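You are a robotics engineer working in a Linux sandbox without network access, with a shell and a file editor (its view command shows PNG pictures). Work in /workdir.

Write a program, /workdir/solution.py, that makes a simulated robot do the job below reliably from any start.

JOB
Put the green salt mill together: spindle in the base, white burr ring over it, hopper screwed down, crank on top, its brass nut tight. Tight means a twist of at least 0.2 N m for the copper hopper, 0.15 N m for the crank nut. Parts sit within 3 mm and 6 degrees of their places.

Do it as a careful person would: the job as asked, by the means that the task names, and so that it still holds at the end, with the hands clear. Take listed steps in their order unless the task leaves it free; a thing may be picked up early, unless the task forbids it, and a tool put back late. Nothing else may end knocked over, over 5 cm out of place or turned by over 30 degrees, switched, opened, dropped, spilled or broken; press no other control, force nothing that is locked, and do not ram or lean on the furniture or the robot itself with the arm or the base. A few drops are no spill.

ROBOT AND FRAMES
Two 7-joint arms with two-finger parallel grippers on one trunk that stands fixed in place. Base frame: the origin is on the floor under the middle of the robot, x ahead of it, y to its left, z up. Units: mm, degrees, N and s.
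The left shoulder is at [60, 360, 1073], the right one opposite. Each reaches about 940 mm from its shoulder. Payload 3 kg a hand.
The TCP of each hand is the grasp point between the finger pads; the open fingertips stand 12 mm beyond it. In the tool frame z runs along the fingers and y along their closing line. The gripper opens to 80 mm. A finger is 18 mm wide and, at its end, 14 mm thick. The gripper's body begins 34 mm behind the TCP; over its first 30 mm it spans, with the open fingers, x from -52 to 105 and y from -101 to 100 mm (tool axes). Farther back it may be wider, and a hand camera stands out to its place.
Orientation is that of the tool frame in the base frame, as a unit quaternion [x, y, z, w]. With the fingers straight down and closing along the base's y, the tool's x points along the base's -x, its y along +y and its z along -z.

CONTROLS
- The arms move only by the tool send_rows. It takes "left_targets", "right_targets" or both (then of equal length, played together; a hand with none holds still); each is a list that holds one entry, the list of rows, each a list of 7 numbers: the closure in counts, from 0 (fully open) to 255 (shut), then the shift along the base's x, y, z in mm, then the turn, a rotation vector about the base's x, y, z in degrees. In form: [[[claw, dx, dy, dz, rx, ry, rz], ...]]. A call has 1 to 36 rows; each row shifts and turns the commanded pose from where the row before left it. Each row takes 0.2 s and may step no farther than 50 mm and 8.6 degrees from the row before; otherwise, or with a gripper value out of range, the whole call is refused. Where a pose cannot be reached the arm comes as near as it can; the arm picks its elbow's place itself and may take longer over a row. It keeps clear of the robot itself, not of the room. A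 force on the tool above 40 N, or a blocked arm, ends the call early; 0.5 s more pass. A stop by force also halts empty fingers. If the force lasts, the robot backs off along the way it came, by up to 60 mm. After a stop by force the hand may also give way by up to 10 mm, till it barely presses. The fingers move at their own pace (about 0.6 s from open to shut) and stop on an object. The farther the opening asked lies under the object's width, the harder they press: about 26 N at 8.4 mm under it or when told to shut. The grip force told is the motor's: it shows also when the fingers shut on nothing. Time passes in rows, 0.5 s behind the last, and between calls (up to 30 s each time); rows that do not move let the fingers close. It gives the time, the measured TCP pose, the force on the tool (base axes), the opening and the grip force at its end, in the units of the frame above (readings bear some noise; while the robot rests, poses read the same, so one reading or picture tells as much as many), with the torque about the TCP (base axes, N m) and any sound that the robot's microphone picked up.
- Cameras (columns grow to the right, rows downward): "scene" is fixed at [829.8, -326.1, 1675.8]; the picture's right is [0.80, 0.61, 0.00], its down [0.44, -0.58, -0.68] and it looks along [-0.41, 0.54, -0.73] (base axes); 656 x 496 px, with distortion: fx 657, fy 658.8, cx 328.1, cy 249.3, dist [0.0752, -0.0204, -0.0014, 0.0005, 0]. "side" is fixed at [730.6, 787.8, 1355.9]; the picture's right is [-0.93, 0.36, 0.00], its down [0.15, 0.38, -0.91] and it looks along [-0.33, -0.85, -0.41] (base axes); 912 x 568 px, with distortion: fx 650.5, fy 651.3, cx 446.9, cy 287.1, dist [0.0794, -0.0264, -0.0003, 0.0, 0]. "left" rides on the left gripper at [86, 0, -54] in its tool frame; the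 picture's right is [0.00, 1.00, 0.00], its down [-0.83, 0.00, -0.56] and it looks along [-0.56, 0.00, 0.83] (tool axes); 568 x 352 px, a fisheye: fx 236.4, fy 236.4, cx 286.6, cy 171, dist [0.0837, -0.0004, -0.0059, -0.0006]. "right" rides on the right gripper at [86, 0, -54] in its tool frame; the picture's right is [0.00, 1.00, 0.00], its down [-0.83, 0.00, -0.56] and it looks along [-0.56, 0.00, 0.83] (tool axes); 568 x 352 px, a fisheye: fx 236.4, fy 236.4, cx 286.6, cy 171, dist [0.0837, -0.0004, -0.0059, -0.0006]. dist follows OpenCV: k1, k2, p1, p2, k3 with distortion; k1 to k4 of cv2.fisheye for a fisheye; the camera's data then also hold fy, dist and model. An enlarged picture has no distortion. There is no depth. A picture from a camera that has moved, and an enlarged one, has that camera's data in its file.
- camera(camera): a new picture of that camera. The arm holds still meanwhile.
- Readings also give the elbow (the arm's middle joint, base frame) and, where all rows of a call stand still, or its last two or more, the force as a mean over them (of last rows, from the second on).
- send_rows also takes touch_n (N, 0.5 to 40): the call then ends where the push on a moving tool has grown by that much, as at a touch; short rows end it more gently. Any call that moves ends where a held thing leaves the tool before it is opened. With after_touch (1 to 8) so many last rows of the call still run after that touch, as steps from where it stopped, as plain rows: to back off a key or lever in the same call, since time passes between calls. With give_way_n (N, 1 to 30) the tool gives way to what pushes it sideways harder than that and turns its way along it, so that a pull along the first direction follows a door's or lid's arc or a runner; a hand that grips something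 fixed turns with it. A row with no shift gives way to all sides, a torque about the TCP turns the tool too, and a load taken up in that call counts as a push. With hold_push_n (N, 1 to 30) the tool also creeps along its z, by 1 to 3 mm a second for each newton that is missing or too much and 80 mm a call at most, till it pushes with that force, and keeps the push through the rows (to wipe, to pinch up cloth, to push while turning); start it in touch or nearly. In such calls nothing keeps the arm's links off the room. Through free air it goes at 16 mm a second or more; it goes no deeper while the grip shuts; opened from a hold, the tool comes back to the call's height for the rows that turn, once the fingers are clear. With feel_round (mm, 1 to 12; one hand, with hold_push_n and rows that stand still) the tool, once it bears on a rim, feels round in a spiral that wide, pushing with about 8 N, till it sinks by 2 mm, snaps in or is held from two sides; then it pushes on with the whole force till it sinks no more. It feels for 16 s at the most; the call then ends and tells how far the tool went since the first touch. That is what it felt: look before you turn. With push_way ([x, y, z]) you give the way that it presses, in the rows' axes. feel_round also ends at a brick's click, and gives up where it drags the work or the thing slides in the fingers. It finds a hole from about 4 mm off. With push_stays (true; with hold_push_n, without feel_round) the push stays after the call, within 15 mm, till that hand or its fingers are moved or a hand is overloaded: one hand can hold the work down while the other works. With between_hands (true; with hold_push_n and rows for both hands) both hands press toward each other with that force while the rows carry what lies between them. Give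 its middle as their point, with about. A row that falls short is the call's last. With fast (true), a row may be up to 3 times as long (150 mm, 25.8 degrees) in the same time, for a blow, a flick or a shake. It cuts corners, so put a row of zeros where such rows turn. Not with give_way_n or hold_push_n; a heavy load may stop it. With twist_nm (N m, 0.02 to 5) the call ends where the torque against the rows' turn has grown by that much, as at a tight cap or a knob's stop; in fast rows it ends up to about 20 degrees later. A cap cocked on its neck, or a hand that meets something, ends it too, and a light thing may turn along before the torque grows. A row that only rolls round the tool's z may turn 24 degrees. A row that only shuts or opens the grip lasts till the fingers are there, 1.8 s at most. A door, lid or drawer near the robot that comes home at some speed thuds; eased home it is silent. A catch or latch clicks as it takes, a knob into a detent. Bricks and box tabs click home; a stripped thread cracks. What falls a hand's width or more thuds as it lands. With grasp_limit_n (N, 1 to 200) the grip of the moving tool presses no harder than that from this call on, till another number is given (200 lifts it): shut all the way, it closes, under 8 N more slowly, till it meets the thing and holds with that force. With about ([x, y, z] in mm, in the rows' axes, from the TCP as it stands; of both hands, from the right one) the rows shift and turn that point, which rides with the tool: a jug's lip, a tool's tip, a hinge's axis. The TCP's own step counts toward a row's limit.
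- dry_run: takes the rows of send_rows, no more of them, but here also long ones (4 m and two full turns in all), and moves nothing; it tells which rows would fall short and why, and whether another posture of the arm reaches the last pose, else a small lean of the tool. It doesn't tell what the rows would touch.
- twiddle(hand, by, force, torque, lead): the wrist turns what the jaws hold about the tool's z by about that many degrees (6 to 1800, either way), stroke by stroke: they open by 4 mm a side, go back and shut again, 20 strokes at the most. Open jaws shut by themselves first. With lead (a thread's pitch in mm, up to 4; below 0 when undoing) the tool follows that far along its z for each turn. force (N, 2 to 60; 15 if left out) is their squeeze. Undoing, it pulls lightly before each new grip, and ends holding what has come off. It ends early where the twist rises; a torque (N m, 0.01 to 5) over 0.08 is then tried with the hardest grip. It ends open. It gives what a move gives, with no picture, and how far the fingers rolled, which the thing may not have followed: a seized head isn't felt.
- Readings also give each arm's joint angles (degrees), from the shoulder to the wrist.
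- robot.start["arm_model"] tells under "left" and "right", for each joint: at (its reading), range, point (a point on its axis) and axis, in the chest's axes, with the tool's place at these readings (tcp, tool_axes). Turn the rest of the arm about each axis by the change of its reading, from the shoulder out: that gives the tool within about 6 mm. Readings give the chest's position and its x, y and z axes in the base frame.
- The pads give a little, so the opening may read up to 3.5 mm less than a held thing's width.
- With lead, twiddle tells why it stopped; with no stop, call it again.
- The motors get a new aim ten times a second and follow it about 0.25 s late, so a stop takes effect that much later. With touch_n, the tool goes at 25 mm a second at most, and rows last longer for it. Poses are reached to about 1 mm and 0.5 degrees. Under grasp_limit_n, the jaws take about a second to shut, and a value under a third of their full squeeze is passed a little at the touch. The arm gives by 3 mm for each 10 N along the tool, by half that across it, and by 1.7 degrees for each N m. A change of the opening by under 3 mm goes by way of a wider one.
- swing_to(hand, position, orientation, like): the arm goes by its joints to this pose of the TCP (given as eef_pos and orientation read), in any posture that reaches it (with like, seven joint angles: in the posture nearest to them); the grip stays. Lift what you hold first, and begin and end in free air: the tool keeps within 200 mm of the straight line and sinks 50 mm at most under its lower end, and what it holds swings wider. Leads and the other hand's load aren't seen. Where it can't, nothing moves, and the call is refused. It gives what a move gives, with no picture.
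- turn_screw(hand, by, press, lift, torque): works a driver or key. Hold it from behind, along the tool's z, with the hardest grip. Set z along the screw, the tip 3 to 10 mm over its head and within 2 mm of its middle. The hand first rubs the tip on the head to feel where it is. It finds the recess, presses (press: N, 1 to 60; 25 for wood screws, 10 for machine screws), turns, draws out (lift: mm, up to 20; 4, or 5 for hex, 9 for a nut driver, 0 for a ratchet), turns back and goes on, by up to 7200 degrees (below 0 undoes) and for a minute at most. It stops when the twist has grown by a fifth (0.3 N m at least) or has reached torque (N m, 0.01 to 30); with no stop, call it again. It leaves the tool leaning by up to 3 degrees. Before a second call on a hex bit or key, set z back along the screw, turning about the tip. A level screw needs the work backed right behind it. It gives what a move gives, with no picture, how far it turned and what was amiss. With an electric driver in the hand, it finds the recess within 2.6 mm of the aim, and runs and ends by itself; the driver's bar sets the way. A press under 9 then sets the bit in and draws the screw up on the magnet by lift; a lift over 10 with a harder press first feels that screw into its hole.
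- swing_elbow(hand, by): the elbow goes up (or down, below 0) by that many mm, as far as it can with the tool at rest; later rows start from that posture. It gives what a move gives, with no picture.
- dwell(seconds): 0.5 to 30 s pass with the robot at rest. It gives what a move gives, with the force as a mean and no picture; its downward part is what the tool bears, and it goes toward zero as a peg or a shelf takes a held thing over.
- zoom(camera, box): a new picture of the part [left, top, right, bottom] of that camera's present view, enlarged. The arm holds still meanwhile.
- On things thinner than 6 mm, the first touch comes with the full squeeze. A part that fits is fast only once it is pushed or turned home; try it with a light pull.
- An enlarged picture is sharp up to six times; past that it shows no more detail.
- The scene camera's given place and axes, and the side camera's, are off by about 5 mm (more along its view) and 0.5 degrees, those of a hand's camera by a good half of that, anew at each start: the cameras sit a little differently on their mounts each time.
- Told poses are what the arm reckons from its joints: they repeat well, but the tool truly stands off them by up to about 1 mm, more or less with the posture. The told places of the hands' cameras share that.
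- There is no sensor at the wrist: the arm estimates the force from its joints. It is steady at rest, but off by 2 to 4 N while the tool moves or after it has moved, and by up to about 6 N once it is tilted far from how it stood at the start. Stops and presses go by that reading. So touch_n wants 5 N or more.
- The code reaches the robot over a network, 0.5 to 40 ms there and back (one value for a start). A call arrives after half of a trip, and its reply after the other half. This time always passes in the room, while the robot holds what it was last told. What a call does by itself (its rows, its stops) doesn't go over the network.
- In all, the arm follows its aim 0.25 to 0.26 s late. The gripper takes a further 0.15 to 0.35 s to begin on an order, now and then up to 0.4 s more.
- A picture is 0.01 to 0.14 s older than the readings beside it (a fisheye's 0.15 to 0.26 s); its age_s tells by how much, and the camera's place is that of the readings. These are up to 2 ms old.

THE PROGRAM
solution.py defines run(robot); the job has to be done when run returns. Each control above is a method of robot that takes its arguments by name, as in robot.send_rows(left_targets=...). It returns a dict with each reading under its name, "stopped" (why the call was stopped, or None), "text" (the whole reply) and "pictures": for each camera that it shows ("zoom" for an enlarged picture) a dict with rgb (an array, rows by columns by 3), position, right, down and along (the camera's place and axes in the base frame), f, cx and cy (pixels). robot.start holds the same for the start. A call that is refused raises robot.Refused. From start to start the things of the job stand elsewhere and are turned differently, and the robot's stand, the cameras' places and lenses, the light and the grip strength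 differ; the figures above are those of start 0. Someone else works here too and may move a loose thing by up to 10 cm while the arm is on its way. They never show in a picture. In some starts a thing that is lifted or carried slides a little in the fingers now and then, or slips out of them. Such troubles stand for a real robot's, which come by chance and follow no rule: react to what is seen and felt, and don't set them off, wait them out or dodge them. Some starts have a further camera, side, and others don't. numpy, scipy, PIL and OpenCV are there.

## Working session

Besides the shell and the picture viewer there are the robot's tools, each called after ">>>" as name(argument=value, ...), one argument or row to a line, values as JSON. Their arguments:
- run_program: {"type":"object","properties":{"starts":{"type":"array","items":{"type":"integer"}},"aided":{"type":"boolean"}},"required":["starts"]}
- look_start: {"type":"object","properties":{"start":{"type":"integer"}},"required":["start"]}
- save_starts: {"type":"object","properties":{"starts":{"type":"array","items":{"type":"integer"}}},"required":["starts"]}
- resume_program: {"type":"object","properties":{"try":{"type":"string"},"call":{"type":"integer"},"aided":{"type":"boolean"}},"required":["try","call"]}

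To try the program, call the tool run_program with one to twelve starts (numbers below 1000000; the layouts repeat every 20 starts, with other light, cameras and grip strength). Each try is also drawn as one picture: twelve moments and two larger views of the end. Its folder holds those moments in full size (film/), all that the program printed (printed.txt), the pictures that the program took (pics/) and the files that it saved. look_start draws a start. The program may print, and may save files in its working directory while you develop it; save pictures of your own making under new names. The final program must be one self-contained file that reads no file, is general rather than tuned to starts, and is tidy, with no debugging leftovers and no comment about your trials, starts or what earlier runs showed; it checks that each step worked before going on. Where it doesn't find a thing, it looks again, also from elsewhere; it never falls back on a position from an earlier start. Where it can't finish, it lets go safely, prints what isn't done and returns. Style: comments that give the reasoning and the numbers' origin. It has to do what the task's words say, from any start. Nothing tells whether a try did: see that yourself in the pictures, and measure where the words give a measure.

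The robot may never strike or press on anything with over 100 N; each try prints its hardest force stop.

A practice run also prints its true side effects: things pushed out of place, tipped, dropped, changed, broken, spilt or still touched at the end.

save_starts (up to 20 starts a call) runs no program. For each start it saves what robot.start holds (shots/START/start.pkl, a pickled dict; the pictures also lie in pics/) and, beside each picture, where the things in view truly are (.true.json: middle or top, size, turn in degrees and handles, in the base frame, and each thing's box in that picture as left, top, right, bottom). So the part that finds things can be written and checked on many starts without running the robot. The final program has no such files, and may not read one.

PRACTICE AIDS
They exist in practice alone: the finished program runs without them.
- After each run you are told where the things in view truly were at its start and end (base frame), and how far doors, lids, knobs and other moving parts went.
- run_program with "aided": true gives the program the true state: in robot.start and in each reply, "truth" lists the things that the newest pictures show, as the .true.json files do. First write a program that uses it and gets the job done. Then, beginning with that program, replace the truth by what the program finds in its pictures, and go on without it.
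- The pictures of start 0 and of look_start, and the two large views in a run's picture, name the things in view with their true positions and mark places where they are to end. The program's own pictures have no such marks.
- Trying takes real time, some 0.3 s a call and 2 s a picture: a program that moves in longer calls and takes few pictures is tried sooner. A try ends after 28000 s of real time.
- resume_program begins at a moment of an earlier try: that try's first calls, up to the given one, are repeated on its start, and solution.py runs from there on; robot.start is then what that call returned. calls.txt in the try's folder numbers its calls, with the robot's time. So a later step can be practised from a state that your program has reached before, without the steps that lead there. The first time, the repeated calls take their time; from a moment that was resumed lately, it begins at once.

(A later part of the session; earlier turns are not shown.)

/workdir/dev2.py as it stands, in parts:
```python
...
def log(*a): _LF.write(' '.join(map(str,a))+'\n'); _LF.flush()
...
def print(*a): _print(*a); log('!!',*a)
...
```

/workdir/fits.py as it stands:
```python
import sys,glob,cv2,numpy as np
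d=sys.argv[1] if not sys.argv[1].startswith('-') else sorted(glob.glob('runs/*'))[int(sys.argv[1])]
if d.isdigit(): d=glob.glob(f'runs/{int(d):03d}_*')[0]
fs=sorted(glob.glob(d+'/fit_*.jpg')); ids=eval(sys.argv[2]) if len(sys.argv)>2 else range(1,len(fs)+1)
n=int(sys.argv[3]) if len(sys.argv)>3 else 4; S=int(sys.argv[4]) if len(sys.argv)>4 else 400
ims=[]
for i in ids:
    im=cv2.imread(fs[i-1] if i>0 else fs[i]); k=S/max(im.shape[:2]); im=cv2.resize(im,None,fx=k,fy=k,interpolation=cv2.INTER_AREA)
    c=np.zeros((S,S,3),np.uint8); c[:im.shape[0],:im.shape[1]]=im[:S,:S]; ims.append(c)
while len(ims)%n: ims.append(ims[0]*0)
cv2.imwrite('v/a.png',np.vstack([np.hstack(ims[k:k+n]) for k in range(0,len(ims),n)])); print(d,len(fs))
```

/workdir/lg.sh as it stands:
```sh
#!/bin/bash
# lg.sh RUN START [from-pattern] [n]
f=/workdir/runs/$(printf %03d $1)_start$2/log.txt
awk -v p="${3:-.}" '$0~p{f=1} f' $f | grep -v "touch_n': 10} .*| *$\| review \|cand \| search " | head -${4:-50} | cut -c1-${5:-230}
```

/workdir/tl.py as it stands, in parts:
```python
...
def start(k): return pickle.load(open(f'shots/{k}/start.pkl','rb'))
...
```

```bash
cd /workdir && grep -h "HELD" runs/033_start*/log.txt | cut -c1-140; ./lg.sh 33 1 "mount spindle" 36 200
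```

```text
  HELD spindle true-est [-0.1, -0.0, -0.6] true-prior [0.4, -0.1, -0.6] tilt true 0 est 0.2
  HELD ring true-est [0.5, -0.7, 0.0] true-prior [0.6, -0.7, 0.0] tilt true 0 est 0.5
  HELD hopper true-est [-0.2, 0.2, -0.1] true-prior [-0.1, 0.6, 0.5] tilt true 0 est 0.3
  HELD crank true-est [-0.3, 0.5, -2.0] true-prior [0.1, -0.3, -2.9] tilt true 4 est 1.4
  HELD crank true-est [0.1, 0.1, -0.4] true-prior [0.2, -0.1, -1.3] tilt true 3 est 1.4
  HELD nut true-est [-0.1, 0.2, 0.5] true-prior [0.4, 0.1, 0.2] tilt true 0 est 0.2
  HELD spindle true-est [0.7, -3.2, -4.8] true-prior [-0.7, 0.8, -15.1] tilt true 1 est 3.1
  HELD spindle true-est [1.0, -2.4, -4.2] true-prior [1.1, -2.8, -5.0] tilt true 2 est 0.1
  HELD spindle true-est [0.7, -3.4, -5.2] true-prior [0.3, -2.6, -4.6] tilt true 3 est 0.3
  HELD spindle true-est [-0.4, 0.8, 0.3] true-prior [-0.5, 1.3, 0.6] tilt true 0 est 0.7
  HELD ring true-est [0.0, 0.4, 0.3] true-prior [0.0, 0.1, 0.3] tilt true 0 est 0.3
  HELD ring true-est [-0.3, -0.0, 0.5] true-prior [-0.3, -0.0, 0.5] tilt true 0 est 0.2
  HELD hopper true-est [-0.3, -0.6, 0.4] true-prior [-0.5, -0.7, 0.5] tilt true 0 est 0.2
  HELD crank true-est [-0.4, 0.5, 1.3] true-prior [0.1, 0.5, 0.7] tilt true 1 est 0.3
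  HELD nut true-est [-0.1, 0.2, 0.5] true-prior [-0.1, -0.5, 0.7] tilt true 0 est 0.3
  HELD spindle true-est [0.2, 0.1, 0.2] true-prior [0.2, 0.3, 0.3] tilt true 0 est 0.3
  HELD ring true-est [-0.2, 0.7, 0.3] true-prior [-0.9, 0.6, 0.3] tilt true 0 est 0.3
  HELD ring true-est [-0.3, 0.9, -0.8] true-prior [-0.5, -0.3, -0.7] tilt true 1 est 0.3
  HELD ring true-est [0.0, 0.4, -0.7] true-prior [0.0, 0.4, -0.6] tilt true 1 est 0.2
  HELD ring true-est [-0.0, 0.7, -0.8] true-prior [0.1, 1.5, -5.8] tilt true 4 est 1.7
  HELD ring true-est [-0.3, 0.6, -0.6] true-prior [-0.3, 0.6, -0.5] tilt true 2 est 0.1
  HELD ring true-est [-0.2, 1.0, -0.4] true-prior [-0.2, 1.0, -0.4] tilt true 2 est 0.2
  HELD ring true-est [0.2, -0.1, -0.4] true-prior [0.1, -0.3, 0.2] tilt true 0 est 0.1
[13.8 cpu 4] mount spindle
[13.8 cpu 4] pick spindle
[13.8 cpu 4] go_to_lookout
[16.4 cpu 14] plan_grasp spindle
    -> left [562.7, 257.5, 1007.8] yaw -60 tilt -0
[32.4 cpu 16] plan_grasp spindle
    -> left [561.5, 255.7, 1007.8] yaw -60 tilt -0
    truth [('drawer', [625.0, 536.0, 770.0], None, None)]
    fit#11 see_loose SPINDLE [561.1, 255.1, 917.7] ax[0.0, 0.0] up yaw39.9 s=0.55 moved [-0.5, -0.5, -0.6]
    [56.5] left send_rows {'touch_n': 7} -> [561.6, 254.9, 1006.7] yaw -60 tilt 0 w=28.1 gf=0.0 F=[-1.0, -0.1, 1.6] Tz=-0.06 | 
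    [58.0] left send_rows {'grasp_limit_n': 200} -> [561.6, 254.9, 1006.6] yaw -60 tilt 0 w=11.5 gf=36.0 F=[-0.9, -0.1, 1.7] Tz=0.02 | 
[59.1 cpu 17] insert left
[67.1 cpu 17] see_held left
    truth [('spindle', [570.0, 65.0, 1054.0], -168.0, 1), ('drawer', [625.0, 78.0, 770.0], None, None)]
    fit#12 see_held SPINDLE [570.7, 63.2, 1009.9] ax[0.1, 0.4] up yaw30.9 s=0.18 moved [0.2, -0.5, -0.8]
    fit#13 see_held SPINDLE [571.2, 63.7, 1009.3] ax[-0.3, -0.3] up yaw30.9 s=0.25 moved [0.5, 0.4, -0.6]
    fit#14 see_held SPINDLE [569.2, 67.4, 1001.1] ax[1.0, -2.1] up yaw30.9 s=0.55 moved [-1.4, 3.7, -9.6]
    fit#15 see_held SPINDLE [568.7, 66.8, 1001.0] ax[1.3, -1.3] up yaw30.9 s=0.61 moved [-0.4, -0.6, -0.0]
    fit#16 see_held SPINDLE [569.7, 65.5, 1001.2] ax[-0.9, 3.0] up yaw30.9 s=0.65 moved [-0.9, 1.7, -9.5]
    fit#17 see_held SPINDLE [569.5, 65.1, 1000.5] ax[-0.3, 3.1] up yaw30.9 s=0.71 moved [-0.2, -0.4, -0.6]
    held [2.6, -0.9, 99.0] ax[2.4, 0.6] down yaw79.8
  HELD spindle true-est [0.7, -3.2, -4.8] true-prior [-0.7, 0.8, -15.1] tilt true 1 est 3.1
    fit#18 see_mill BASE [570.9, 63.0, 917.5] ax[0.0, 0.0] up yaw59.2 s=0.82 moved [0.2, -1.3, -0.8]
[70.8 cpu 18] see_held left
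    truth [('spindle', [573.0, 59.0, 1063.0], -168.0, 2)]
    fit#19 see_held SPINDLE [571.8, 61.5, 1009.4] ax[0.0, 0.2] up yaw31.0 s=0.70 moved [0.1, -0.1, -0.2]
    fit#20 see_held SPINDLE [571.9, 61.2, 1008.8] ax[0.1, 0.1] up yaw31.0 s=0.72 moved [0.1, -0.3, -0.6]
    fit#21 see_held SPINDLE [571.8, 61.4, 1009.3] ax[0.0, 0.3] up yaw31.0 s=0.70 moved [0.1, -0.2, -0.4]
    fit#22 see_held SPINDLE [571.8, 61.4, 1009.3] ax[0.0, 0.3] up yaw31.0 s=0.70 moved [-0.0, -0.0, 0.0]
    fit#23 see_held SPINDLE [571.8, 61.3, 1008.3] ax[0.4, -0.7] up yaw31.0 s=0.71 moved [0.0, -0.2, -1.3]
    fit#24 see_held SPINDLE [571.8, 61.4, 1008.8] ax[0.3, -0.4] up yaw31.0 s=0.72 moved [-0.0, 0.1, 0.5]
    held [2.2, -0.9, 99.8] ax[2.3, 0.6] down yaw79.8
  HELD spindle true-est [1.0, -2.4, -4.2] true-prior [1.1, -2.8, -5.0] tilt true 2 est 0.1
    truth [('spindle', [572.0, 59.0, 1063.0], -168.0, 2)]
    fit#25 see_mill BASE [571.2, 63.0, 917.4] ax[0.0, 0.0] up yaw59.2 s=0.79 moved [0.3, -0.0, -0.1]
    [82.8] left send_rows {'touch_n': 6} -> [572.9, 57.6, 1064.8] yaw -69 tilt 2 w=11.2 gf=35.9 F=[-0.2, -0.4, 1.1] Tz=0.03 | stopped in row 13 (left hand): the force on the tool changed by as much as
```

```bash
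cd /workdir && sed -i 's/\\| search "/\\| search \\| see_held [A-Z]\\|    held "/' lg.sh && ./lg.sh 33 4 "mount burr" 110 210
```

```text
[93.4 cpu 17] mount burr ring
[93.4 cpu 17] pick burr ring
[93.4 cpu 17] plan_grasp burr ring
    -> right [497.8, -8.9, 940.2] yaw 135 tilt -42
[106.3 cpu 19] plan_grasp burr ring
    -> right [497.2, -10.9, 940.0] yaw 180 tilt -42
    fit#28 see_loose RING [499.7, -11.1, 918.1] ax[0.0, 0.0] up yaw26.0 s=0.74 moved [0.1, -0.3, 0.8]
    [134.6] right send_rows {'touch_n': 7} -> [497.4, -11.7, 941.2] yaw 180 tilt 42 w=56.0 gf=0.1 F=[2.7, -1.7, 0.4] Tz=0.25 | 
    [136.1] right send_rows {'grasp_limit_n': 200} -> [497.4, -11.8, 941.1] yaw 180 tilt 42 w=38.6 gf=33.8 F=[2.3, -1.5, -0.4] Tz=0.16 | 
[137.2 cpu 20] insert right
[151.7 cpu 20] see_held right
    truth [('ring', [621.0, -47.0, 1110.0], 150.0, 0)]
  HELD ring true-est [-0.2, 0.7, 0.3] true-prior [-0.9, 0.6, 0.3] tilt true 0 est 0.3
    fit#35 see_mill BASE [618.2, -66.7, 917.3] ax[0.0, 0.0] up yaw68.6 s=0.53 moved [-0.4, -0.5, -0.1]
[153.1 cpu 23] go_to_lookout
    truth [('ring', [475.0, -66.0, 1248.0], 75.0, 42)]
[160.8 cpu 26] go_to_lookout
    truth [('ring', [335.0, -500.0, 1218.0], 78.0, 43)]
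[187.2 cpu 28] see_held right
    truth [('ring', [620.0, -47.0, 1109.0], 154.0, 1)]
  HELD ring true-est [-0.3, 0.9, -0.8] true-prior [-0.5, -0.3, -0.7] tilt true 1 est 0.3
    truth [('ring', [620.0, -47.0, 1110.0], 154.0, 1)]
    fit#47 see_mill BASE [618.2, -66.7, 917.5] ax[0.0, 0.0] up yaw-55.2 s=0.51 moved [-0.0, -0.5, 0.1]
[188.5 cpu 31] go_to_lookout
    truth [('ring', [473.0, -66.0, 1248.0], 78.0, 43)]
[196.1 cpu 34] go_to_lookout
    truth [('ring', [335.0, -499.0, 1218.0], 78.0, 43)]
[222.2 cpu 36] see_held right
    truth [('ring', [619.0, -46.0, 1109.0], 153.0, 1)]
  HELD ring true-est [0.0, 0.4, -0.7] true-prior [0.0, 0.4, -0.6] tilt true 1 est 0.2
    fit#59 see_mill BASE [618.2, -66.6, 917.4] ax[0.0, 0.0] up yaw-55.4 s=0.53 moved [0.1, -0.3, 0.0]
[223.5 cpu 39] go_to_lookout
    truth [('ring', [472.0, -66.0, 1247.0], 78.0, 43)]
[231.1 cpu 43] go_to_lookout
    truth [('ring', [333.0, -500.0, 1218.0], 78.0, 43)]
!! burr ring: the right hand met something on its way
[257.7 cpu 44] recover
[259.6 cpu 44] insert right
[261.2 cpu 45] see_held right
    truth [('ring', [621.0, -45.0, 1103.0], 155.0, 4)]
  HELD ring true-est [-0.0, 0.7, -0.8] true-prior [0.1, 1.5, -5.8] tilt true 4 est 1.7
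    fit#71 see_mill BASE [618.3, -66.7, 917.3] ax[0.0, 0.0] up yaw-55.4 s=0.53 moved [0.1, -0.7, -0.1]
[262.5 cpu 48] go_to_lookout
    truth [('ring', [478.0, -65.0, 1243.0], 79.0, 45)]
[270.3 cpu 51] go_to_lookout
    truth [('ring', [340.0, -500.0, 1213.0], 79.0, 45)]
[297.7 cpu 53] see_held right
    truth [('ring', [620.0, -46.0, 1109.0], 155.0, 2)]
  HELD ring true-est [-0.3, 0.6, -0.6] true-prior [-0.3, 0.6, -0.5] tilt true 2 est 0.1
    fit#83 see_mill BASE [618.2, -66.6, 917.7] ax[0.0, 0.0] up yaw-55.9 s=0.50 moved [0.1, -0.6, 0.3]
[299.0 cpu 56] go_to_lookout
    truth [('ring', [477.0, -66.0, 1244.0], 79.0, 45)]
[306.7 cpu 60] go_to_lookout
    truth [('ring', [339.0, -500.0, 1214.0], 79.0, 45)]
[333.4 cpu 62] see_held right
    truth [('ring', [620.0, -46.0, 1110.0], 155.0, 2)]
  HELD ring true-est [-0.2, 1.0, -0.4] true-prior [-0.2, 1.0, -0.4] tilt true 2 est 0.2
    fit#95 see_mill BASE [618.5, -66.5, 917.6] ax[0.0, 0.0] up yaw-55.9 s=0.51 moved [0.2, -0.5, 0.2]
    truth [('ring', [620.0, -47.0, 1110.0], 155.0, 2)]
[334.7 cpu 65] go_to_lookout
    truth [('ring', [476.0, -66.0, 1245.0], 80.0, 45)]
[342.4 cpu 69] go_to_lookout
    truth [('ring', [338.0, -501.0, 1216.0], 79.0, 45)]
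!! burr ring: the right hand met something on its way
[369.9 cpu 71] recover
[371.6 cpu 71] put_down right
    truth [('ring', [500.0, -10.0, 1125.0], -145.0, 0)]
    truth [('ring', [509.0, -54.0, 1125.0], -175.0, 0)]
    truth [('ring', [619.0, 146.0, 1124.0], -145.0, 0)]
    truth [('ring', [530.0, -25.0, 1124.0], -130.0, 0)]
    truth [('ring', [519.0, -99.0, 1124.0], -145.0, 0)]
    truth [('ring', [619.0, 93.0, 1125.0], -159.0, 0)]
    truth [('ring', [619.0, 40.0, 1125.0], -175.0, 0)]
    truth [('ring', [563.0, 12.0, 1124.0], -115.0, 0)]
    truth [('ring', [530.0, 29.0, 1124.0], -160.0, 0)]
!! burr ring: there is no place to put the burr ring down
[407.9 cpu 71] recover
[407.9 cpu 71] put_down right
    truth [('ring', [499.0, -11.0, 1124.0], -145.0, 0)]
    truth [('ring', [509.0, -55.0, 1124.0], -175.0, 0)]
    [416.4] right send_rows {} -> [528.7, -12.7, 1145.8] yaw 116 tilt 42 w=0.0 gf=26.7 F=[0.1, -0.2, -1.2] Tz=-0.08 | heard: thud / stopped in row 5 (right hand): the held thing left the tool; the commanded pos
!! burr ring: the right arm was stopped: stopped in row 5 (right hand): the held thing left the tool; the commanded pose is now the measured one
[416.4 cpu 72] recover
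[417.7 cpu 72] pick burr ring
[417.7 cpu 72] plan_grasp burr ring
    -> right [527.6, -15.6, 940.4] yaw 180 tilt -42
    truth [('ring', [515.0, 17.0, 929.0], -170.0, 0)]
[424.4 cpu 74] plan_grasp burr ring
    -> right [511.9, 17.6, 940.0] yaw 180 tilt -42
[430.2 cpu 75] plan_grasp burr ring
    -> right [512.0, 17.6, 940.0] yaw 180 tilt -42
!! burr ring: the right hand met something on its way
[439.3 cpu 76] recover
[442.2 cpu 76] pick burr ring
[442.2 cpu 76] plan_grasp burr ring
    -> right [512.0, 17.6, 940.0] yaw 180 tilt -42
[445.7 cpu 77] plan_grasp burr ring
    -> right [511.8, 17.7, 940.0] yaw 180 tilt -42
    fit#113 see_loose RING [514.8, 17.1, 918.0] ax[0.0, 0.0] up yaw138.7 s=0.78 moved [0.7, -0.6, 0.6]
    [471.7] right send_rows {'touch_n': 7} -> [512.6, 16.8, 940.8] yaw 180 tilt 42 w=55.8 gf=0.0 F=[2.8, -2.0, -0.2] Tz=0.14 | 
    [473.2] right send_rows {'grasp_limit_n': 200} -> [512.7, 17.1, 940.2] yaw 180 tilt 42 w=38.6 gf=34.0 F=[2.4, -2.9, -0.8] Tz=0.22 | 
[474.4 cpu 78] insert right
!! burr ring: the right arm fell short of its goal
[487.5 cpu 78] recover
[487.5 cpu 78] insert right
[489.4 cpu 78] see_held right
    truth [('ring', [624.0, -49.0, 1108.0], 82.0, 0)]
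  HELD ring true-est [0.2, -0.1, -0.4] true-prior [0.1, -0.3, 0.2] tilt true 0 est 0.1
    fit#120 see_mill BASE [618.4, -66.9, 917.5] ax[0.0, 0.0] up yaw-55.8 s=0.53 moved [0.3, -0.3, 0.1]
[490.8 cpu 82] go_to_lookout
```

```bash
cd /workdir && grep -n "met something" -B3 runs/033_start4/log.txt | cut -c1-300 | head -12; grep -n "fell short" -B3 runs/033_start4/log.txt | cut -c1-300 | head -6;  python3 fits.py runs/033_start4 28,34,35,120 4 450
```

```text
141-    cand mill tilt 0: [(0.66, [618.0, -66.0])] 1.5s
142-    fit#64 search BASE [618.3, -66.0, 917.4] ax[0.0, 0.0] up yaw-55.4 s=0.67 moved [-0.0, 0.2, 0.0]
143-    [257.7] right send_rows {'touch_n': 10} -> [619.3, -43.4, 1122.0] yaw 80 tilt 41 w=38.0 gf=31.4 F=[-0.5, -0.5, -1.3] Tz=0.03 | 
144:!! burr ring: the right hand met something on its way
--
218-    cand mill tilt 0: [(0.67, [618.0, -66.0])] 1.7s
219-    fit#100 search BASE [618.3, -66.1, 917.4] ax[0.0, 0.0] up yaw-55.8 s=0.67 moved [-0.0, 0.2, 0.0]
220-    [369.9] right send_rows {'touch_n': 10} -> [619.5, -44.5, 1128.2] yaw 80 tilt 43 w=38.0 gf=31.8 F=[0.1, -0.4, -1.2] Tz=0.09 | 
221:!! burr ring: the right hand met something on its way
--
258-[430.2 cpu 75] plan_grasp burr ring
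259-    -> right [512.0, 17.6, 940.0] yaw 180 tilt -42
277-    [473.2] right send_rows {'grasp_limit_n': 200} -> [512.7, 17.1, 940.2] yaw 180 tilt 42 w=38.6 gf=34.0 F=[2.4, -2.9, -0.8] Tz=0.22 | 
278-    [474.4] right send_rows {'touch_n': 10} -> [512.6, 17.2, 956.0] yaw 180 tilt 42 w=38.6 gf=33.7 F=[2.0, -2.1, -1.5] Tz=-0.09 | 
279-[474.4 cpu 78] insert right
280:!! burr ring: the right arm fell short of its goal
--
304-    truth [('ring', [335.0, -501.0, 1219.0], 13.0, 42)]
runs/033_start4 128
```

View /workdir/v/a.png

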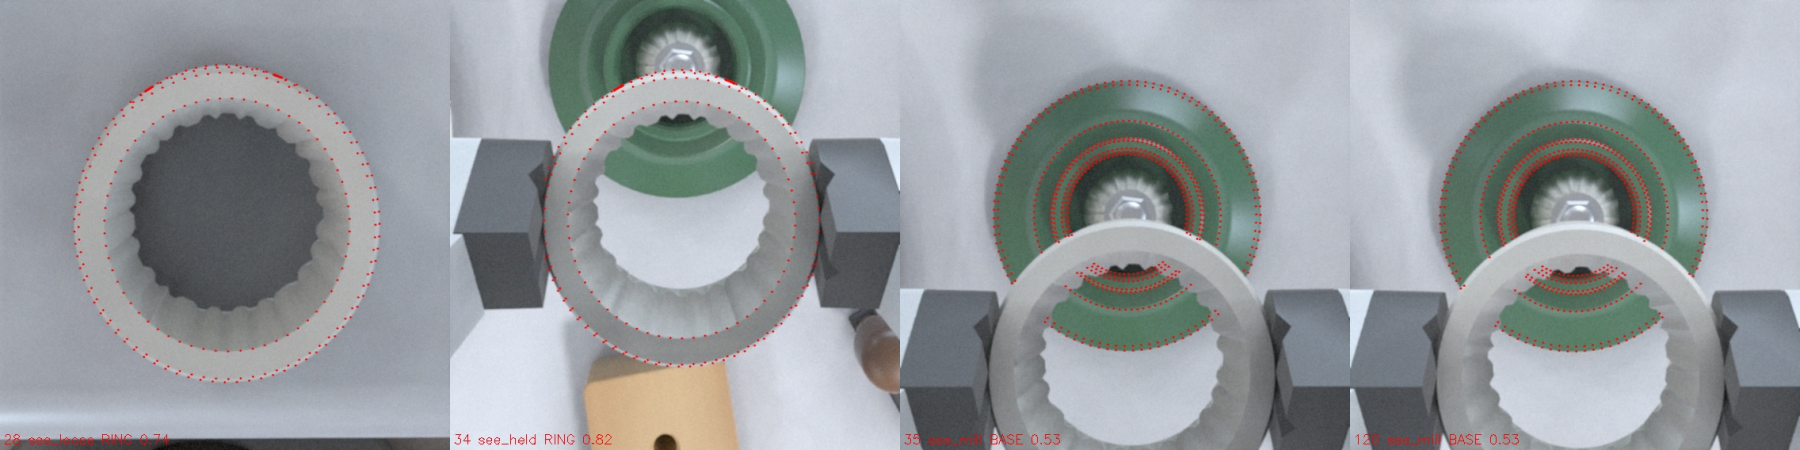

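```bash
cd /workdir && grep -n " 25[0-9]\.[0-9] s\| 24[0-9]\.[0-9] s\| 48[0-9]\.[0-9] s\| 439\.[0-9] s" runs/033_start4/calls.txt | cut -d: -f2-; cat > solution.py <<'EOF'
def run(robot):
    for r in robot.start, robot.dwell(seconds=1), robot.dwell(seconds=2):
        print({k:v for k,v in r.items() if k.startswith('right') and ('pos' in k or 'joint' in k or 'elbow' in k or 'orient' in k)})
    print([(j['range']) for j in robot.start['arm_model']['right']['joints']] if 'joints' in robot.start.get('arm_model',{}).get('right',{}) else '')
EOF
python3 -c "
import pickle; s=pickle.load(open('shots/4/start.pkl','rb')); m=s['arm_model']['right']; print(m['range'], m['point'], m['axis'], m['at'])"; sed -n '/hold_push/d;/\[257.7\]/p' runs/033_start4/log.txt | cut -c1-200
```

```text
159 242.4 s send_rows
160 243.7 s dwell
161 243.7 s zoom
162 243.7 s zoom
163 245.2 s zoom
164 249.5 s send_rows
165 249.5 s dry_run
166 256.2 s send_rows
167 257.7 s send_rows
168 259.6 s send_rows
169 259.6 s dry_run
331 439.3 s send_rows
362 482.1 s send_rows
363 483.5 s send_rows
364 487.5 s send_rows
365 487.6 s dry_run
366 487.6 s dry_run
367 489.4 s send_rows
[[-164.0, 164.0], [-99.0, 99.0], [-164.0, 164.0], [6.0, 174.0], [-164.0, 164.0], [-33.0, 179.0], [-209.0, 119.0]] [[60.0, -360.0, 0.0], [60.0, -360.0, 0.0], [5.4, -355.8, 311.2], [86.2, -364.1, 325.5], [476.8, -403.7, 336.0], [476.8, -403.7, 336.0], [564.4, -412.5, 229.0]] [[0.0, 0.0, 1.0], [0.0768, 0.997, 0.0], [-0.1729, 0.0133, 0.9849], [0.1009, 0.9949, 0.0043], [0.978, -0.0984, -0.184], [0.1002, 0.995, 0.0003], [0.0004, 0.0003, -1.0]] [-4.41, -9.99, -1.41, 110.59, -0.23, 79.38, -5.79]
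    [257.7] right send_rows {'touch_n': 10} -> [619.3, -43.4, 1122.0] yaw 80 tilt 41 w=38.0 gf=31.4 F=[-0.5, -0.5, -1.3] Tz=0.03 | 
```

>>> resume_program(
  try="033_start4",
  call=167,
  aided=true,
)

```text
start 4: the program ran to its end; ended at 262 s after 2 calls; force stops 0; side effects: sm ring is still touched; picture: runs/034_start4/film.png
truly, at the start (base frame, mm): salt mill base middle [618.0, -67.0, 953.0], turned -85.0 degrees; burr spindle middle [618.0, 145.0, 976.0], turned -21.0 degrees; burr ring middle [500.0, -11.0, 929.0], turned -110.0 degrees; mill crank middle [545.0, 90.0, 937.0], turned -71.0 degrees; copper hopper middle [615.0, -228.0, 955.0], turned 115.0 degrees; crank nut middle [537.0, -188.0, 926.0], turned -43.0 degrees; spindle block middle [647.0, 75.0, 928.0], turned -90.0 degrees; cooling rack middle [855.0, 290.0, 927.0], turned -90.0 degrees; dinner plate middle [845.0, -70.0, 930.0], turned -90.0 degrees
truly, at the end (base frame, mm): salt mill base middle [618.0, -67.0, 953.0], turned -85.0 degrees; burr spindle middle [618.0, -67.0, 1018.0], turned -47.0 degrees; burr ring middle [619.0, -46.0, 1105.0], turned 155.0 degrees; mill crank middle [545.0, 90.0, 937.0], turned -71.0 degrees; copper hopper middle [615.0, -228.0, 955.0], turned 115.0 degrees; crank nut middle [537.0, -188.0, 926.0], turned -43.0 degrees; spindle block middle [647.0, 75.0, 928.0], turned -90.0 degrees; dinner plate middle [845.0, -70.0, 930.0], turned -90.0 degrees; end drawer middle [675.0, -22.0, 770.0], slid to 0.0 (shut 0.0, open 400.0); cooling rack middle [855.0, 290.0, 927.0], turned -90.0 degrees
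truly, parts that move: end drawer slides from 0 (shut) to 400 (open) mm: 0 at the start, 0 to 0 on the way, 0 at the end
{'right_eef_pos': [619.2, -43.4, 1121.9], 'right_orientation': [-0.602, 0.716, -0.23, -0.267], 'right_joint angles': [59.3, 46.0, -38.7, 53.1, -7.4, 112.8, -57.4], 'right_elbow': [243.1, -151.9, 1246.0], "right joints allow a turn about the tool's z of": [190.0, -160.0]}
{'right_eef_pos': [619.3, -43.5, 1121.8], 'right_orientation': [-0.602, 0.716, -0.23, -0.267], 'right_joint angles': [59.3, 46.0, -38.7, 53.0, -7.4, 112.8, -57.4], 'right_elbow': [243.1, -151.9, 1246.0]}
{'right_eef_pos': [619.3, -43.5, 1121.9], 'right_orientation': [-0.602, 0.716, -0.23, -0.267], 'right_joint angles': [59.3, 46.0, -38.7, 53.0, -7.4, 112.8, -57.4], 'right_elbow': [243.1, -151.9, 1246.0]}
```

```bash
cd /workdir && cat > solution.py <<'EOF'
def run(robot):
    print([l for l in robot.start['text'].split('\n') if not l.startswith(('left_','chest'))])
    r=robot.dwell(seconds=1); print(r['right_eef_pos'])
    r=robot.send_rows(right_targets=[[[255,0,0,0,0,0,0]]*2]); print(r['right_eef_pos'])
    r=robot.send_rows(right_targets=[[[255,0,0,5,0,0,0]]*2]); print([l for l in r['text'].split('\n') if not l.startswith(('left_','chest'))])
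EOF
```

```text
(no output)
```

>>> resume_program(
  try="033_start4",
  call=166,
  aided=true,
)

```text
start 4: the program ran to its end; ended at 260 s after 3 calls; force stops 0; side effects: sm ring is still touched; picture: runs/035_start4/film.png
truly, at the start (base frame, mm): salt mill base middle [618.0, -67.0, 953.0], turned -85.0 degrees; burr spindle middle [618.0, 145.0, 976.0], turned -21.0 degrees; burr ring middle [500.0, -11.0, 929.0], turned -110.0 degrees; mill crank middle [545.0, 90.0, 937.0], turned -71.0 degrees; copper hopper middle [615.0, -228.0, 955.0], turned 115.0 degrees; crank nut middle [537.0, -188.0, 926.0], turned -43.0 degrees; spindle block middle [647.0, 75.0, 928.0], turned -90.0 degrees; cooling rack middle [855.0, 290.0, 927.0], turned -90.0 degrees; dinner plate middle [845.0, -70.0, 930.0], turned -90.0 degrees
truly, at the end (base frame, mm): salt mill base middle [618.0, -67.0, 953.0], turned -85.0 degrees; burr spindle middle [618.0, -67.0, 1018.0], turned -47.0 degrees; burr ring middle [619.0, -46.0, 1137.0], turned 155.0 degrees; mill crank middle [545.0, 90.0, 937.0], turned -71.0 degrees; copper hopper middle [615.0, -228.0, 955.0], turned 115.0 degrees; crank nut middle [537.0, -188.0, 926.0], turned -43.0 degrees; spindle block middle [647.0, 75.0, 928.0], turned -90.0 degrees; dinner plate middle [845.0, -70.0, 930.0], turned -90.0 degrees; end drawer middle [675.0, -22.0, 770.0], slid to 0.0 (shut 0.0, open 400.0)
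truly, parts that move: end drawer slides from 0 (shut) to 400 (open) mm: 0 at the start, 0 to 0 on the way, 0 at the end
['time_s: 256.2', 'right_eef_pos: [618.8, -43.3, 1144.9]', 'right_orientation: [-0.602, 0.716, -0.23, -0.267]', 'right_wrist_force: [0.9, -0.4, -1.4]', 'right_ft_torque: [-0.13, -0.03, -0.16]', 'right_width: 38.0', 'right_grip_force: 31.8', 'right_joint angles: [57.8, 47.5, -39.1, 46.9, -7.1, 117.0, -59.2]', 'right_elbow: [251.1, -153.9, 1239.0]', "right joints allow a turn about the tool's z of: [190.0, -160.0]"]
[618.8, -43.3, 1145.0]
[618.8, -43.3, 1145.0]
['time_s: 259.5', 'right_eef_pos: [618.9, -43.3, 1154.3]', 'right_orientation: [-0.603, 0.716, -0.23, -0.267]', 'right_wrist_force: [0.6, 0.0, -1.9]', 'right_ft_torque: [-0.15, 0.07, -0.29]', 'right_width: 38.0', 'right_grip_force: 31.7', 'right_joint angles: [56.7, 48.5, -39.0, 43.4, -7.1, 119.0, -60.0]', 'right_elbow: [257.2, -155.1, 1235.0]', "right joints allow a turn about the tool's z of: [190.0, -150.0]"]
```

```bash
cd /workdir
./lg.sh 33 0 "mount crank" 75 190
```

```text
[333.7 cpu 35] mount crank
[333.7 cpu 35] pick crank
[333.7 cpu 35] plan_grasp crank
    -> left [434.1, 219.8, 932.9] yaw -88 tilt 15
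[340.0 cpu 36] plan_grasp crank
    -> left [434.0, 218.4, 933.0] yaw -88 tilt 15
    fit#65 see_loose CRANK [434.9, 216.7, 917.7] ax[0.0, 0.0] up yaw-88.5 s=0.76 moved [0.8, -0.8, 0.3]
    [358.4] left send_rows {'touch_n': 7} -> [434.9, 217.1, 933.1] yaw -89 tilt 15 w=37.8 gf=0.1 F=[-1.0, -1.4, 1.7] Tz=0.41 | 
    [359.9] left send_rows {'grasp_limit_n': 200} -> [434.9, 217.2, 933.0] yaw -89 tilt 15 w=22.0 gf=26.0 F=[-1.4, -1.3, 0.8] Tz=0.39 | 
[361.0 cpu 37] insert left
[370.9 cpu 37] see_held left
    truth [('crank', [535.0, 123.0, 1115.0], -74.0, 4)]
  HELD crank true-est [-0.3, 0.5, -2.0] true-prior [0.1, -0.3, -2.9] tilt true 4 est 1.4
    fit#72 see_mill MILL [526.2, 154.5, 918.0] ax[0.0, 0.0] up yaw0.0 s=0.87 moved [0.2, -0.5, 0.6]
    fit#73 see_spindle_end SPINDLE_END [526.0, 154.7, 960.5] ax[0.0, 0.0] up yaw-0.3 s=0.78 moved [-0.2, 0.2, -0.4]
[377.9 cpu 39] see_held left
    truth [('crank', [542.0, 127.0, 1117.0], -60.0, 3)]
  HELD crank true-est [0.1, 0.1, -0.4] true-prior [0.2, -0.1, -1.3] tilt true 3 est 1.4
    fit#80 see_mill MILL [526.4, 154.8, 917.8] ax[0.0, 0.0] up yaw0.0 s=0.87 moved [0.1, 0.3, -0.2]
    fit#81 see_spindle_end SPINDLE_END [525.9, 155.2, 960.4] ax[0.0, 0.0] up yaw-0.2 s=0.81 moved [-0.4, 0.3, -0.3]
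    [389.6] left send_rows {'touch_n': 6} -> [525.5, 155.9, 1073.1] yaw -60 tilt 17 w=22.0 gf=26.1 F=[-1.3, -0.8, 2.7] Tz=0.14 | stopped in row 18 (left hand): the force on the tool changed 
[392.2 cpu 42] check_seat crank
    truth [('spindle', [526.0, 155.0, 1019.0], -60.0, 1), ('crank', [547.0, 118.0, 1074.0], -60.0, 5)]
    fit#82 see_mill MILL [526.0, 155.0, 917.6] ax[0.0, 0.0] up yaw0.0 s=0.80 moved [-0.4, 0.2, -0.2]
    fit#83 see_rider CRANK [526.0, 155.0, 1058.2] ax[0.0, 0.0] up yaw-61.0 s=0.59 moved [0.0, -0.0, 0.0]
    fit#84 see_rider CRANK [526.4, 154.2, 1057.4] ax[2.3, -4.1] up yaw-60.6 s=0.74 moved [0.4, -0.8, -0.9]
    fit#85 see_rider CRANK [526.2, 155.0, 1058.7] ax[0.8, -5.1] up yaw-61.0 s=0.72 moved [0.2, 0.0, -5.5]
[396.9 cpu 43] mount nut
[396.9 cpu 43] pick nut
[396.9 cpu 43] plan_grasp nut
    -> left [602.9, 341.5, 932.0] yaw 32 tilt -0
[404.7 cpu 43] plan_grasp nut
    -> left [605.3, 342.1, 933.1] yaw 40 tilt -0
    truth [('drawer', [625.0, 636.0, 770.0], None, None)]
    fit#87 see_loose NUT [595.2, 333.6, 928.0] ax[46.9, 43.1] side yaw43.1 s=0.53 moved [-4.0, -3.3, -1.7]
!! nut: the nut is no longer there
[415.2 cpu 44] recover
[418.3 cpu 44] pick nut
[418.3 cpu 44] go_to_lookout
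[422.5 cpu 48] plan_grasp nut
    -> left [597.2, 336.8, 933.1] yaw 41 tilt -0
    truth [('drawer', [625.0, 178.0, 770.0], None, None)]
[431.7 cpu 48] plan_grasp nut
    -> left [602.9, 339.7, 933.1] yaw 49 tilt -0
    truth [('drawer', [625.0, 636.0, 770.0], None, None)]
    fit#90 see_loose NUT [596.2, 332.6, 928.1] ax[39.0, 51.0] side yaw51.0 s=0.48 moved [-1.4, -1.1, -1.5]
!! nut: the nut is no longer there
[442.2 cpu 48] recover
[445.4 cpu 48] pick nut
[445.4 cpu 48] go_to_lookout
[449.4 cpu 49] plan_grasp nut
    -> left [600.0, 339.0, 931.2] yaw -45 tilt -0
    truth [('drawer', [625.0, 178.0, 770.0], None, None)]
[455.4 cpu 50] plan_grasp nut
    -> left [601.4, 340.5, 931.2] yaw -75 tilt -0
    truth [('drawer', [625.0, 636.0, 770.0], None, None)]
    fit#93 see_loose NUT [602.7, 340.3, 917.9] ax[0.0, 0.0] up yaw30.8 s=0.95 moved [1.3, -0.2, 0.3]
    [482.4] left send_rows {'touch_n': 7} -> [603.0, 340.5, 930.7] yaw -75 tilt 0 w=40.0 gf=0.1 F=[-1.3, -0.6, 2.3] Tz=0.21 | 
    [483.9] left send_rows {'grasp_limit_n': 200} -> [603.1, 340.2, 931.5] yaw -75 tilt 0 w=23.2 gf=26.7 F=[0.0, -1.1, 1.9] Tz=0.24 | 
[485.0 cpu 50] insert left
[496.8 cpu 50] see_held left
    truth [('nut', [527.0, 155.0, 1118.0], -10.0, 0), ('drawer', [625.0, 178.0, 770.0], None, None)]
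  HELD nut true-est [-0.1, 0.2, 0.5] true-prior [0.4, 0.1, 0.2] tilt true 0 est 0.2
    fit#100 see_mill MILL [525.9, 154.8, 917.8] ax[0.0, 0.0] up yaw0.0 s=0.80 moved [-0.1, -0.2, 0.2]
    fit#101 see_spindle_end SPINDLE_END [526.4, 154.1, 960.6] ax[0.0, 0.0] up yaw8.0 s=0.62 moved [0.5, -0.7, -0.3]
    [515.5] left send_rows {'touch_n': 6} -> [526.9, 154.0, 1087.7] yaw -74 tilt 0 w=23.2 gf=26.3 F=[-1.0, -1.1, 0.1] Tz=0.29 | stopped in row 9 (left hand): the force on the tool changed by
    truth [('crank', [547.0, 118.0, 1074.0], -60.0, 6), ('nut', [527.0, 154.0, 1083.0], -10.0, 1)]
    fit#102 see_mill MILL [525.9, 154.9, 918.0] ax[0.0, 0.0] up yaw0.0 s=0.78 moved [0.0, 0.1, 0.2]
    fit#103 see_rider CRANK [525.9, 154.9, 1057.8] ax[0.0, 0.0] up yaw-60.1 s=0.52 moved [0.0, -0.0, 0.0]
    fit#104 see_rider CRANK [526.5, 154.0, 1057.2] ax[2.3, -4.1] up yaw-60.5 s=0.78 moved [0.6, -0.9, -0.6]
    fit#105 see_rider CRANK [527.9, 153.2, 1070.0] ax[10.2, -13.6] up yaw-61.5 s=0.65 moved [1.9, -1.7, 6.2]
    fit#106 see_rider NUT [526.5, 154.4, 1075.1] ax[0.0, 0.0] up yaw0.0 s=0.83 moved [0.5, -0.5, 0.8]
    fit#107 see_rider NUT [526.7, 153.8, 1074.1] ax[0.0, 0.0] up yaw0.0 s=0.89 moved [0.2, -0.6, -1.0]
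    fit#108 see_rider NUT [526.5, 154.1, 1074.3] ax[0.6, -0.6] up yaw-0.0 s=0.91 moved [0.1, -0.4, -6.8]
[521.2 cpu 55] block_crank right
```

```bash
cd /workdir && grep -n "cand nut\|search NUT\|review NUT" runs/033_start0/log.txt | cut -c1-160 | head -30; ./lg.sh 33 0 "block_crank" 25 260; ./lg.sh 33 3 "mount burr" 60 190 | grep -v "see_rider\|drawer"
```

```text
14:    cand nut tilt 0: [] 0.3s
15:    cand nut tilt 90: [(0.66, [592.0, 332.0])] 3.4s
16:    fit#5 search NUT [592.1, 332.5, 928.5] ax[49.1, 40.9] side yaw40.9 s=0.62 moved [-0.1, 0.9, 0.0]
24:    fit#11 review NUT [596.1, 337.3, 928.5] ax[58.4, 31.6] side yaw31.6 s=0.53 moved [4.0, 4.8, 0.0]
199:    fit#86 review NUT [599.2, 337.0, 929.6] ax[49.6, 40.4] side yaw40.4 s=0.56 moved [3.1, -0.3, 0.0]
209:    cand nut tilt 0: [] 0.5s
210:    cand nut tilt 90: [(0.71, [592.0, 330.0])] 3.5s
211:    fit#88 search NUT [591.2, 331.6, 929.6] ax[49.4, 40.6] side yaw40.6 s=0.64 moved [-0.4, 1.5, 0.0]
215:    fit#89 review NUT [597.7, 333.7, 929.6] ax[40.9, 49.1] side yaw49.1 s=0.52 moved [6.5, 2.1, 0.0]
225:    cand nut tilt 0: [(0.71, [600.0, 338.0])] 0.5s
226:    fit#91 search NUT [600.0, 339.0, 917.6] ax[0.0, 0.0] up yaw30.8 s=0.86 moved [0.3, 0.6, 0.0]
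230:    fit#92 review NUT [601.4, 340.5, 917.6] ax[0.0, 0.0] up yaw30.8 s=0.80 moved [1.4, 1.5, 0.0]
[521.2 cpu 55] block_crank right
[535.6 cpu 55] screw_down left nut
    [606.4] left twiddle {'hand': 'left', 'by': 1080, 'force': 15, 'torque': 0.25, 'lead': 1.0} -> [526.3, 154.6, 1085.6] yaw -214 tilt 1 w=37.0 gf=0.0 F=[0.7, -0.2, 0.2] Tz=0.15 | fingers rolled: 1040.0 / strokes: 7
    truth [('spindle', [527.0, 155.0, 1019.0], -76.0, 0), ('crank', [537.0, 114.0, 1073.0], -76.0, 6), ('nut', [527.0, 154.0, 1080.0], 41.0, 0)]
    fit#109 see_rider NUT [526.1, 154.5, 1070.9] ax[0.0, 0.0] up yaw0.0 s=0.71 moved [0.1, -0.4, -3.2]
    fit#110 see_rider NUT [526.6, 154.2, 1071.3] ax[0.0, 0.0] up yaw0.0 s=0.78 moved [0.6, -0.3, 0.4]
    fit#111 see_rider NUT [524.5, 155.3, 1071.5] ax[12.9, -6.5] up yaw-1.2 s=0.43 moved [-1.6, 0.8, -5.4]
    [674.1] left twiddle {'hand': 'left', 'by': 1080, 'force': 15, 'torque': 0.25, 'lead': 1.0} -> [527.2, 154.0, 1082.7] yaw -215 tilt 1 w=36.0 gf=0.0 F=[-1.4, -0.3, 0.6] Tz=0.36 | fingers rolled: 900.0 / strokes: 6
    truth [('crank', [537.0, 114.0, 1075.0], -75.0, 3), ('nut', [527.0, 154.0, 1077.0], -137.0, 0)]
    fit#112 see_rider NUT [526.2, 154.6, 1068.3] ax[0.0, 0.0] up yaw0.0 s=0.71 moved [0.3, -0.3, -3.0]
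    fit#113 see_rider NUT [526.7, 154.3, 1068.6] ax[0.0, 0.0] up yaw0.0 s=0.74 moved [0.4, -0.3, 0.3]
    fit#114 see_rider NUT [526.7, 154.4, 1068.7] ax[-0.1, -0.4] up yaw-0.5 s=0.75 moved [0.5, -0.2, -5.6]
    [716.6] left twiddle {'hand': 'left', 'by': 1080, 'force': 15, 'torque': 0.25, 'lead': 1.0} -> [527.0, 154.2, 1081.5] yaw -154 tilt 1 w=36.8 gf=0.0 F=[-0.3, -0.4, -0.1] Tz=0.23 | fingers rolled: 294.0 / strokes: 4 / stopped: the twist at the wrist rose to 
    truth [('spindle', [526.0, 155.0, 1019.0], -82.0, 1), ('crank', [537.0, 115.0, 1077.0], -75.0, 1), ('nut', [527.0, 154.0, 1077.0], -107.0, 1)]
    fit#115 see_rider NUT [526.1, 154.6, 1067.6] ax[0.0, 0.0] up yaw0.0 s=0.21 moved [0.2, -0.3, -1.0]
    fit#116 see_rider NUT [526.4, 153.7, 1067.8] ax[0.0, 0.0] up yaw0.0 s=0.72 moved [0.3, -0.9, 0.2]
    fit#117 see_rider NUT [526.7, 154.0, 1068.0] ax[0.2, -0.9] up yaw0.0 s=0.86 moved [0.5, -0.6, -5.6]
    [726.8] left send_rows {'grasp_limit_n': 200} -> [527.2, 154.4, 1081.3] yaw 51 tilt 0 w=23.0 gf=25.8 F=[-1.4, -0.3, 0.3] Tz=0.52 | 
!! twist 0.25 [0.6 2.8 3.5 0.7 2.  1.9 0.8 1.8 1.7 0.9 3.  2.4]
[754.0 cpu 59] check_seat nut
    truth [('spindle', [526.0, 155.0, 1019.0], -82.0, 0), ('crank', [537.0, 115.0, 1077.0], -75.0, 0), ('nut', [526.0, 154.0, 1077.0], -142.0, 0)]
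    fit#118 see_mill MILL [526.4, 155.4, 917.9] ax[0.0, 0.0] up yaw0.0 s=0.77 moved [0.5, 0.5, -0.1]
    fit#119 see_rider NUT [526.3, 155.1, 1066.5] ax[0.0, 0.0] up yaw0.0 s=0.13 moved [-0.0, -0.3, -1.3]
    fit#120 see_rider NUT [526.5, 154.2, 1068.3] ax[0.0, 0.0] up yaw0.0 s=0.89 moved [0.2, -1.0, 1.7]
    fit#121 see_rider NUT [526.4, 154.3, 1068.2] ax[0.2, -0.7] up yaw0.0 s=0.91 moved [0.1, -0.8, -4.3]
[97.1 cpu 18] mount burr ring
[97.1 cpu 18] pick burr ring
[97.1 cpu 18] plan_grasp burr ring
    -> right [558.3, -217.5, 940.6] yaw 135 tilt -42
[110.2 cpu 19] plan_grasp burr ring
    -> right [559.3, -223.2, 939.7] yaw 210 tilt -42
    fit#24 see_loose RING [560.4, -222.7, 917.5] ax[0.0, 0.0] up yaw-45.4 s=0.75 moved [-0.9, -0.7, 0.4]
    [139.2] right send_rows {'touch_n': 7} -> [558.1, -223.9, 939.8] yaw 210 tilt 42 w=55.9 gf=0.1 F=[0.4, -3.2, 0.0] Tz=0.0 | 
    [141.2] right send_rows {'grasp_limit_n': 200} -> [558.2, -224.0, 939.8] yaw 210 tilt 42 w=38.9 gf=35.8 F=[0.3, -3.4, -0.3] Tz=0.04 | 
[142.3 cpu 20] insert right
[157.5 cpu 20] see_held right
    truth [('ring', [645.0, -57.0, 1109.0], 176.0, 0)]
  HELD ring true-est [0.0, 0.4, 0.3] true-prior [0.0, 0.1, 0.3] tilt true 0 est 0.3
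    fit#31 see_mill BASE [644.7, -76.4, 917.3] ax[0.0, 0.0] up yaw41.3 s=0.62 moved [-0.1, 0.8, 0.2]
    [176.8] right send_rows {'touch_n': 6} -> [644.7, -73.6, 1008.0] yaw 92 tilt 42 w=38.9 gf=36.3 F=[0.3, -0.6, 2.7] Tz=-0.18 | stopped in row 8 (right hand): the force on the tool changed 
!! burr ring: the burr ring caught 6 mm above its place
[178.1 cpu 21] recover
[184.6 cpu 21] insert right
[187.7 cpu 21] see_held right
    truth [('ring', [644.0, -56.0, 1109.0], 175.0, 0)]
  HELD ring true-est [-0.3, -0.0, 0.5] true-prior [-0.3, -0.0, 0.5] tilt true 0 est 0.2
    fit#38 see_mill BASE [644.5, -76.1, 917.4] ax[0.0, 0.0] up yaw41.3 s=0.62 moved [-0.2, 0.2, 0.1]
    [204.8] right send_rows {'touch_n': 6} -> [644.4, -73.6, 1003.4] yaw 91 tilt 42 w=38.9 gf=36.5 F=[-0.6, -0.1, 6.1] Tz=-0.02 | 
[207.4 cpu 22] check_seat burr ring
    truth [('ring', [644.0, -77.0, 985.0], 175.0, 0)]
    fit#39 see_mill BASE [644.0, -75.9, 917.4] ax[0.0, 0.0] up yaw41.3 s=0.77 moved [-0.5, 0.2, 0.0]
[213.6 cpu 24] mount hopper
[213.6 cpu 24] pick hopper
[213.6 cpu 24] plan_grasp hopper
    -> right [686.8, -213.1, 981.6] yaw 60 tilt -0
[219.8 cpu 25] plan_grasp hopper
    -> right [686.1, -212.6, 981.9] yaw 60 tilt -0
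    fit#47 see_loose HOPPER [686.1, -212.6, 917.5] ax[0.0, 0.0] up yaw-26.9 s=0.87 moved [0.0, -0.0, 0.1]
    [241.7] right send_rows {'touch_n': 7} -> [685.4, -213.4, 982.4] yaw 60 tilt 0 w=70.8 gf=0.0 F=[-0.3, -1.4, 1.1] Tz=-0.08 | 
    [243.2] right send_rows {'grasp_limit_n': 200} -> [685.5, -213.4, 982.5] yaw 60 tilt 0 w=55.7 gf=35.9 F=[0.1, 0.0, 0.3] Tz=-0.07 | 
[244.3 cpu 26] insert right
[255.3 cpu 26] see_held right
    truth [('hopper', [644.0, -76.0, 1136.0], 54.0, 0)]
  HELD hopper true-est [-0.3, -0.6, 0.4] true-prior [-0.5, -0.7, 0.5] tilt true 0 est 0.2
    fit#54 see_mill MILL [644.3, -75.8, 917.4] ax[0.0, 0.0] up yaw0.0 s=0.82 moved [-0.8, -0.8, 0.0]
    [269.3] right send_rows {'touch_n': 6} -> [644.4, -77.3, 1048.5] yaw 73 tilt 0 w=55.7 gf=35.9 F=[1.3, -4.4, -1.6] Tz=-0.1 | stopped in row 24 (right hand): the force on the tool changed 
    truth [('hopper', [644.0, -77.0, 1021.0], 54.0, 0)]
    fit#55 see_mill MILL [644.5, -75.2, 916.9] ax[0.0, 0.0] up yaw0.0 s=0.79 moved [0.2, 0.6, -0.5]
[275.4 cpu 29] screw_down right hopper
    [352.2] right twiddle {'hand': 'right', 'by': 1080, 'force': 15, 'torque': 0.3, 'lead': 2.0} -> [644.4, -76.5, 1047.3] yaw -95 tilt 0 w=70.8 gf=0.0 F=[-1.2, -1.1, 1.1] Tz=-0.07 | fingers
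    truth [('hopper', [644.0, -77.0, 1015.0], 66.0, 0)]
    [391.3] right twiddle {'hand': 'right', 'by': 1080, 'force': 15, 'torque': 0.3, 'lead': 2.0} -> [644.2, -77.0, 1048.5] yaw 30 tilt 0 w=71.0 gf=0.0 F=[-0.3, -0.5, 1.6] Tz=-0.17 | fingers 
    truth [('spindle', [644.0, -77.0, 1018.0], -119.0, 0)]
```

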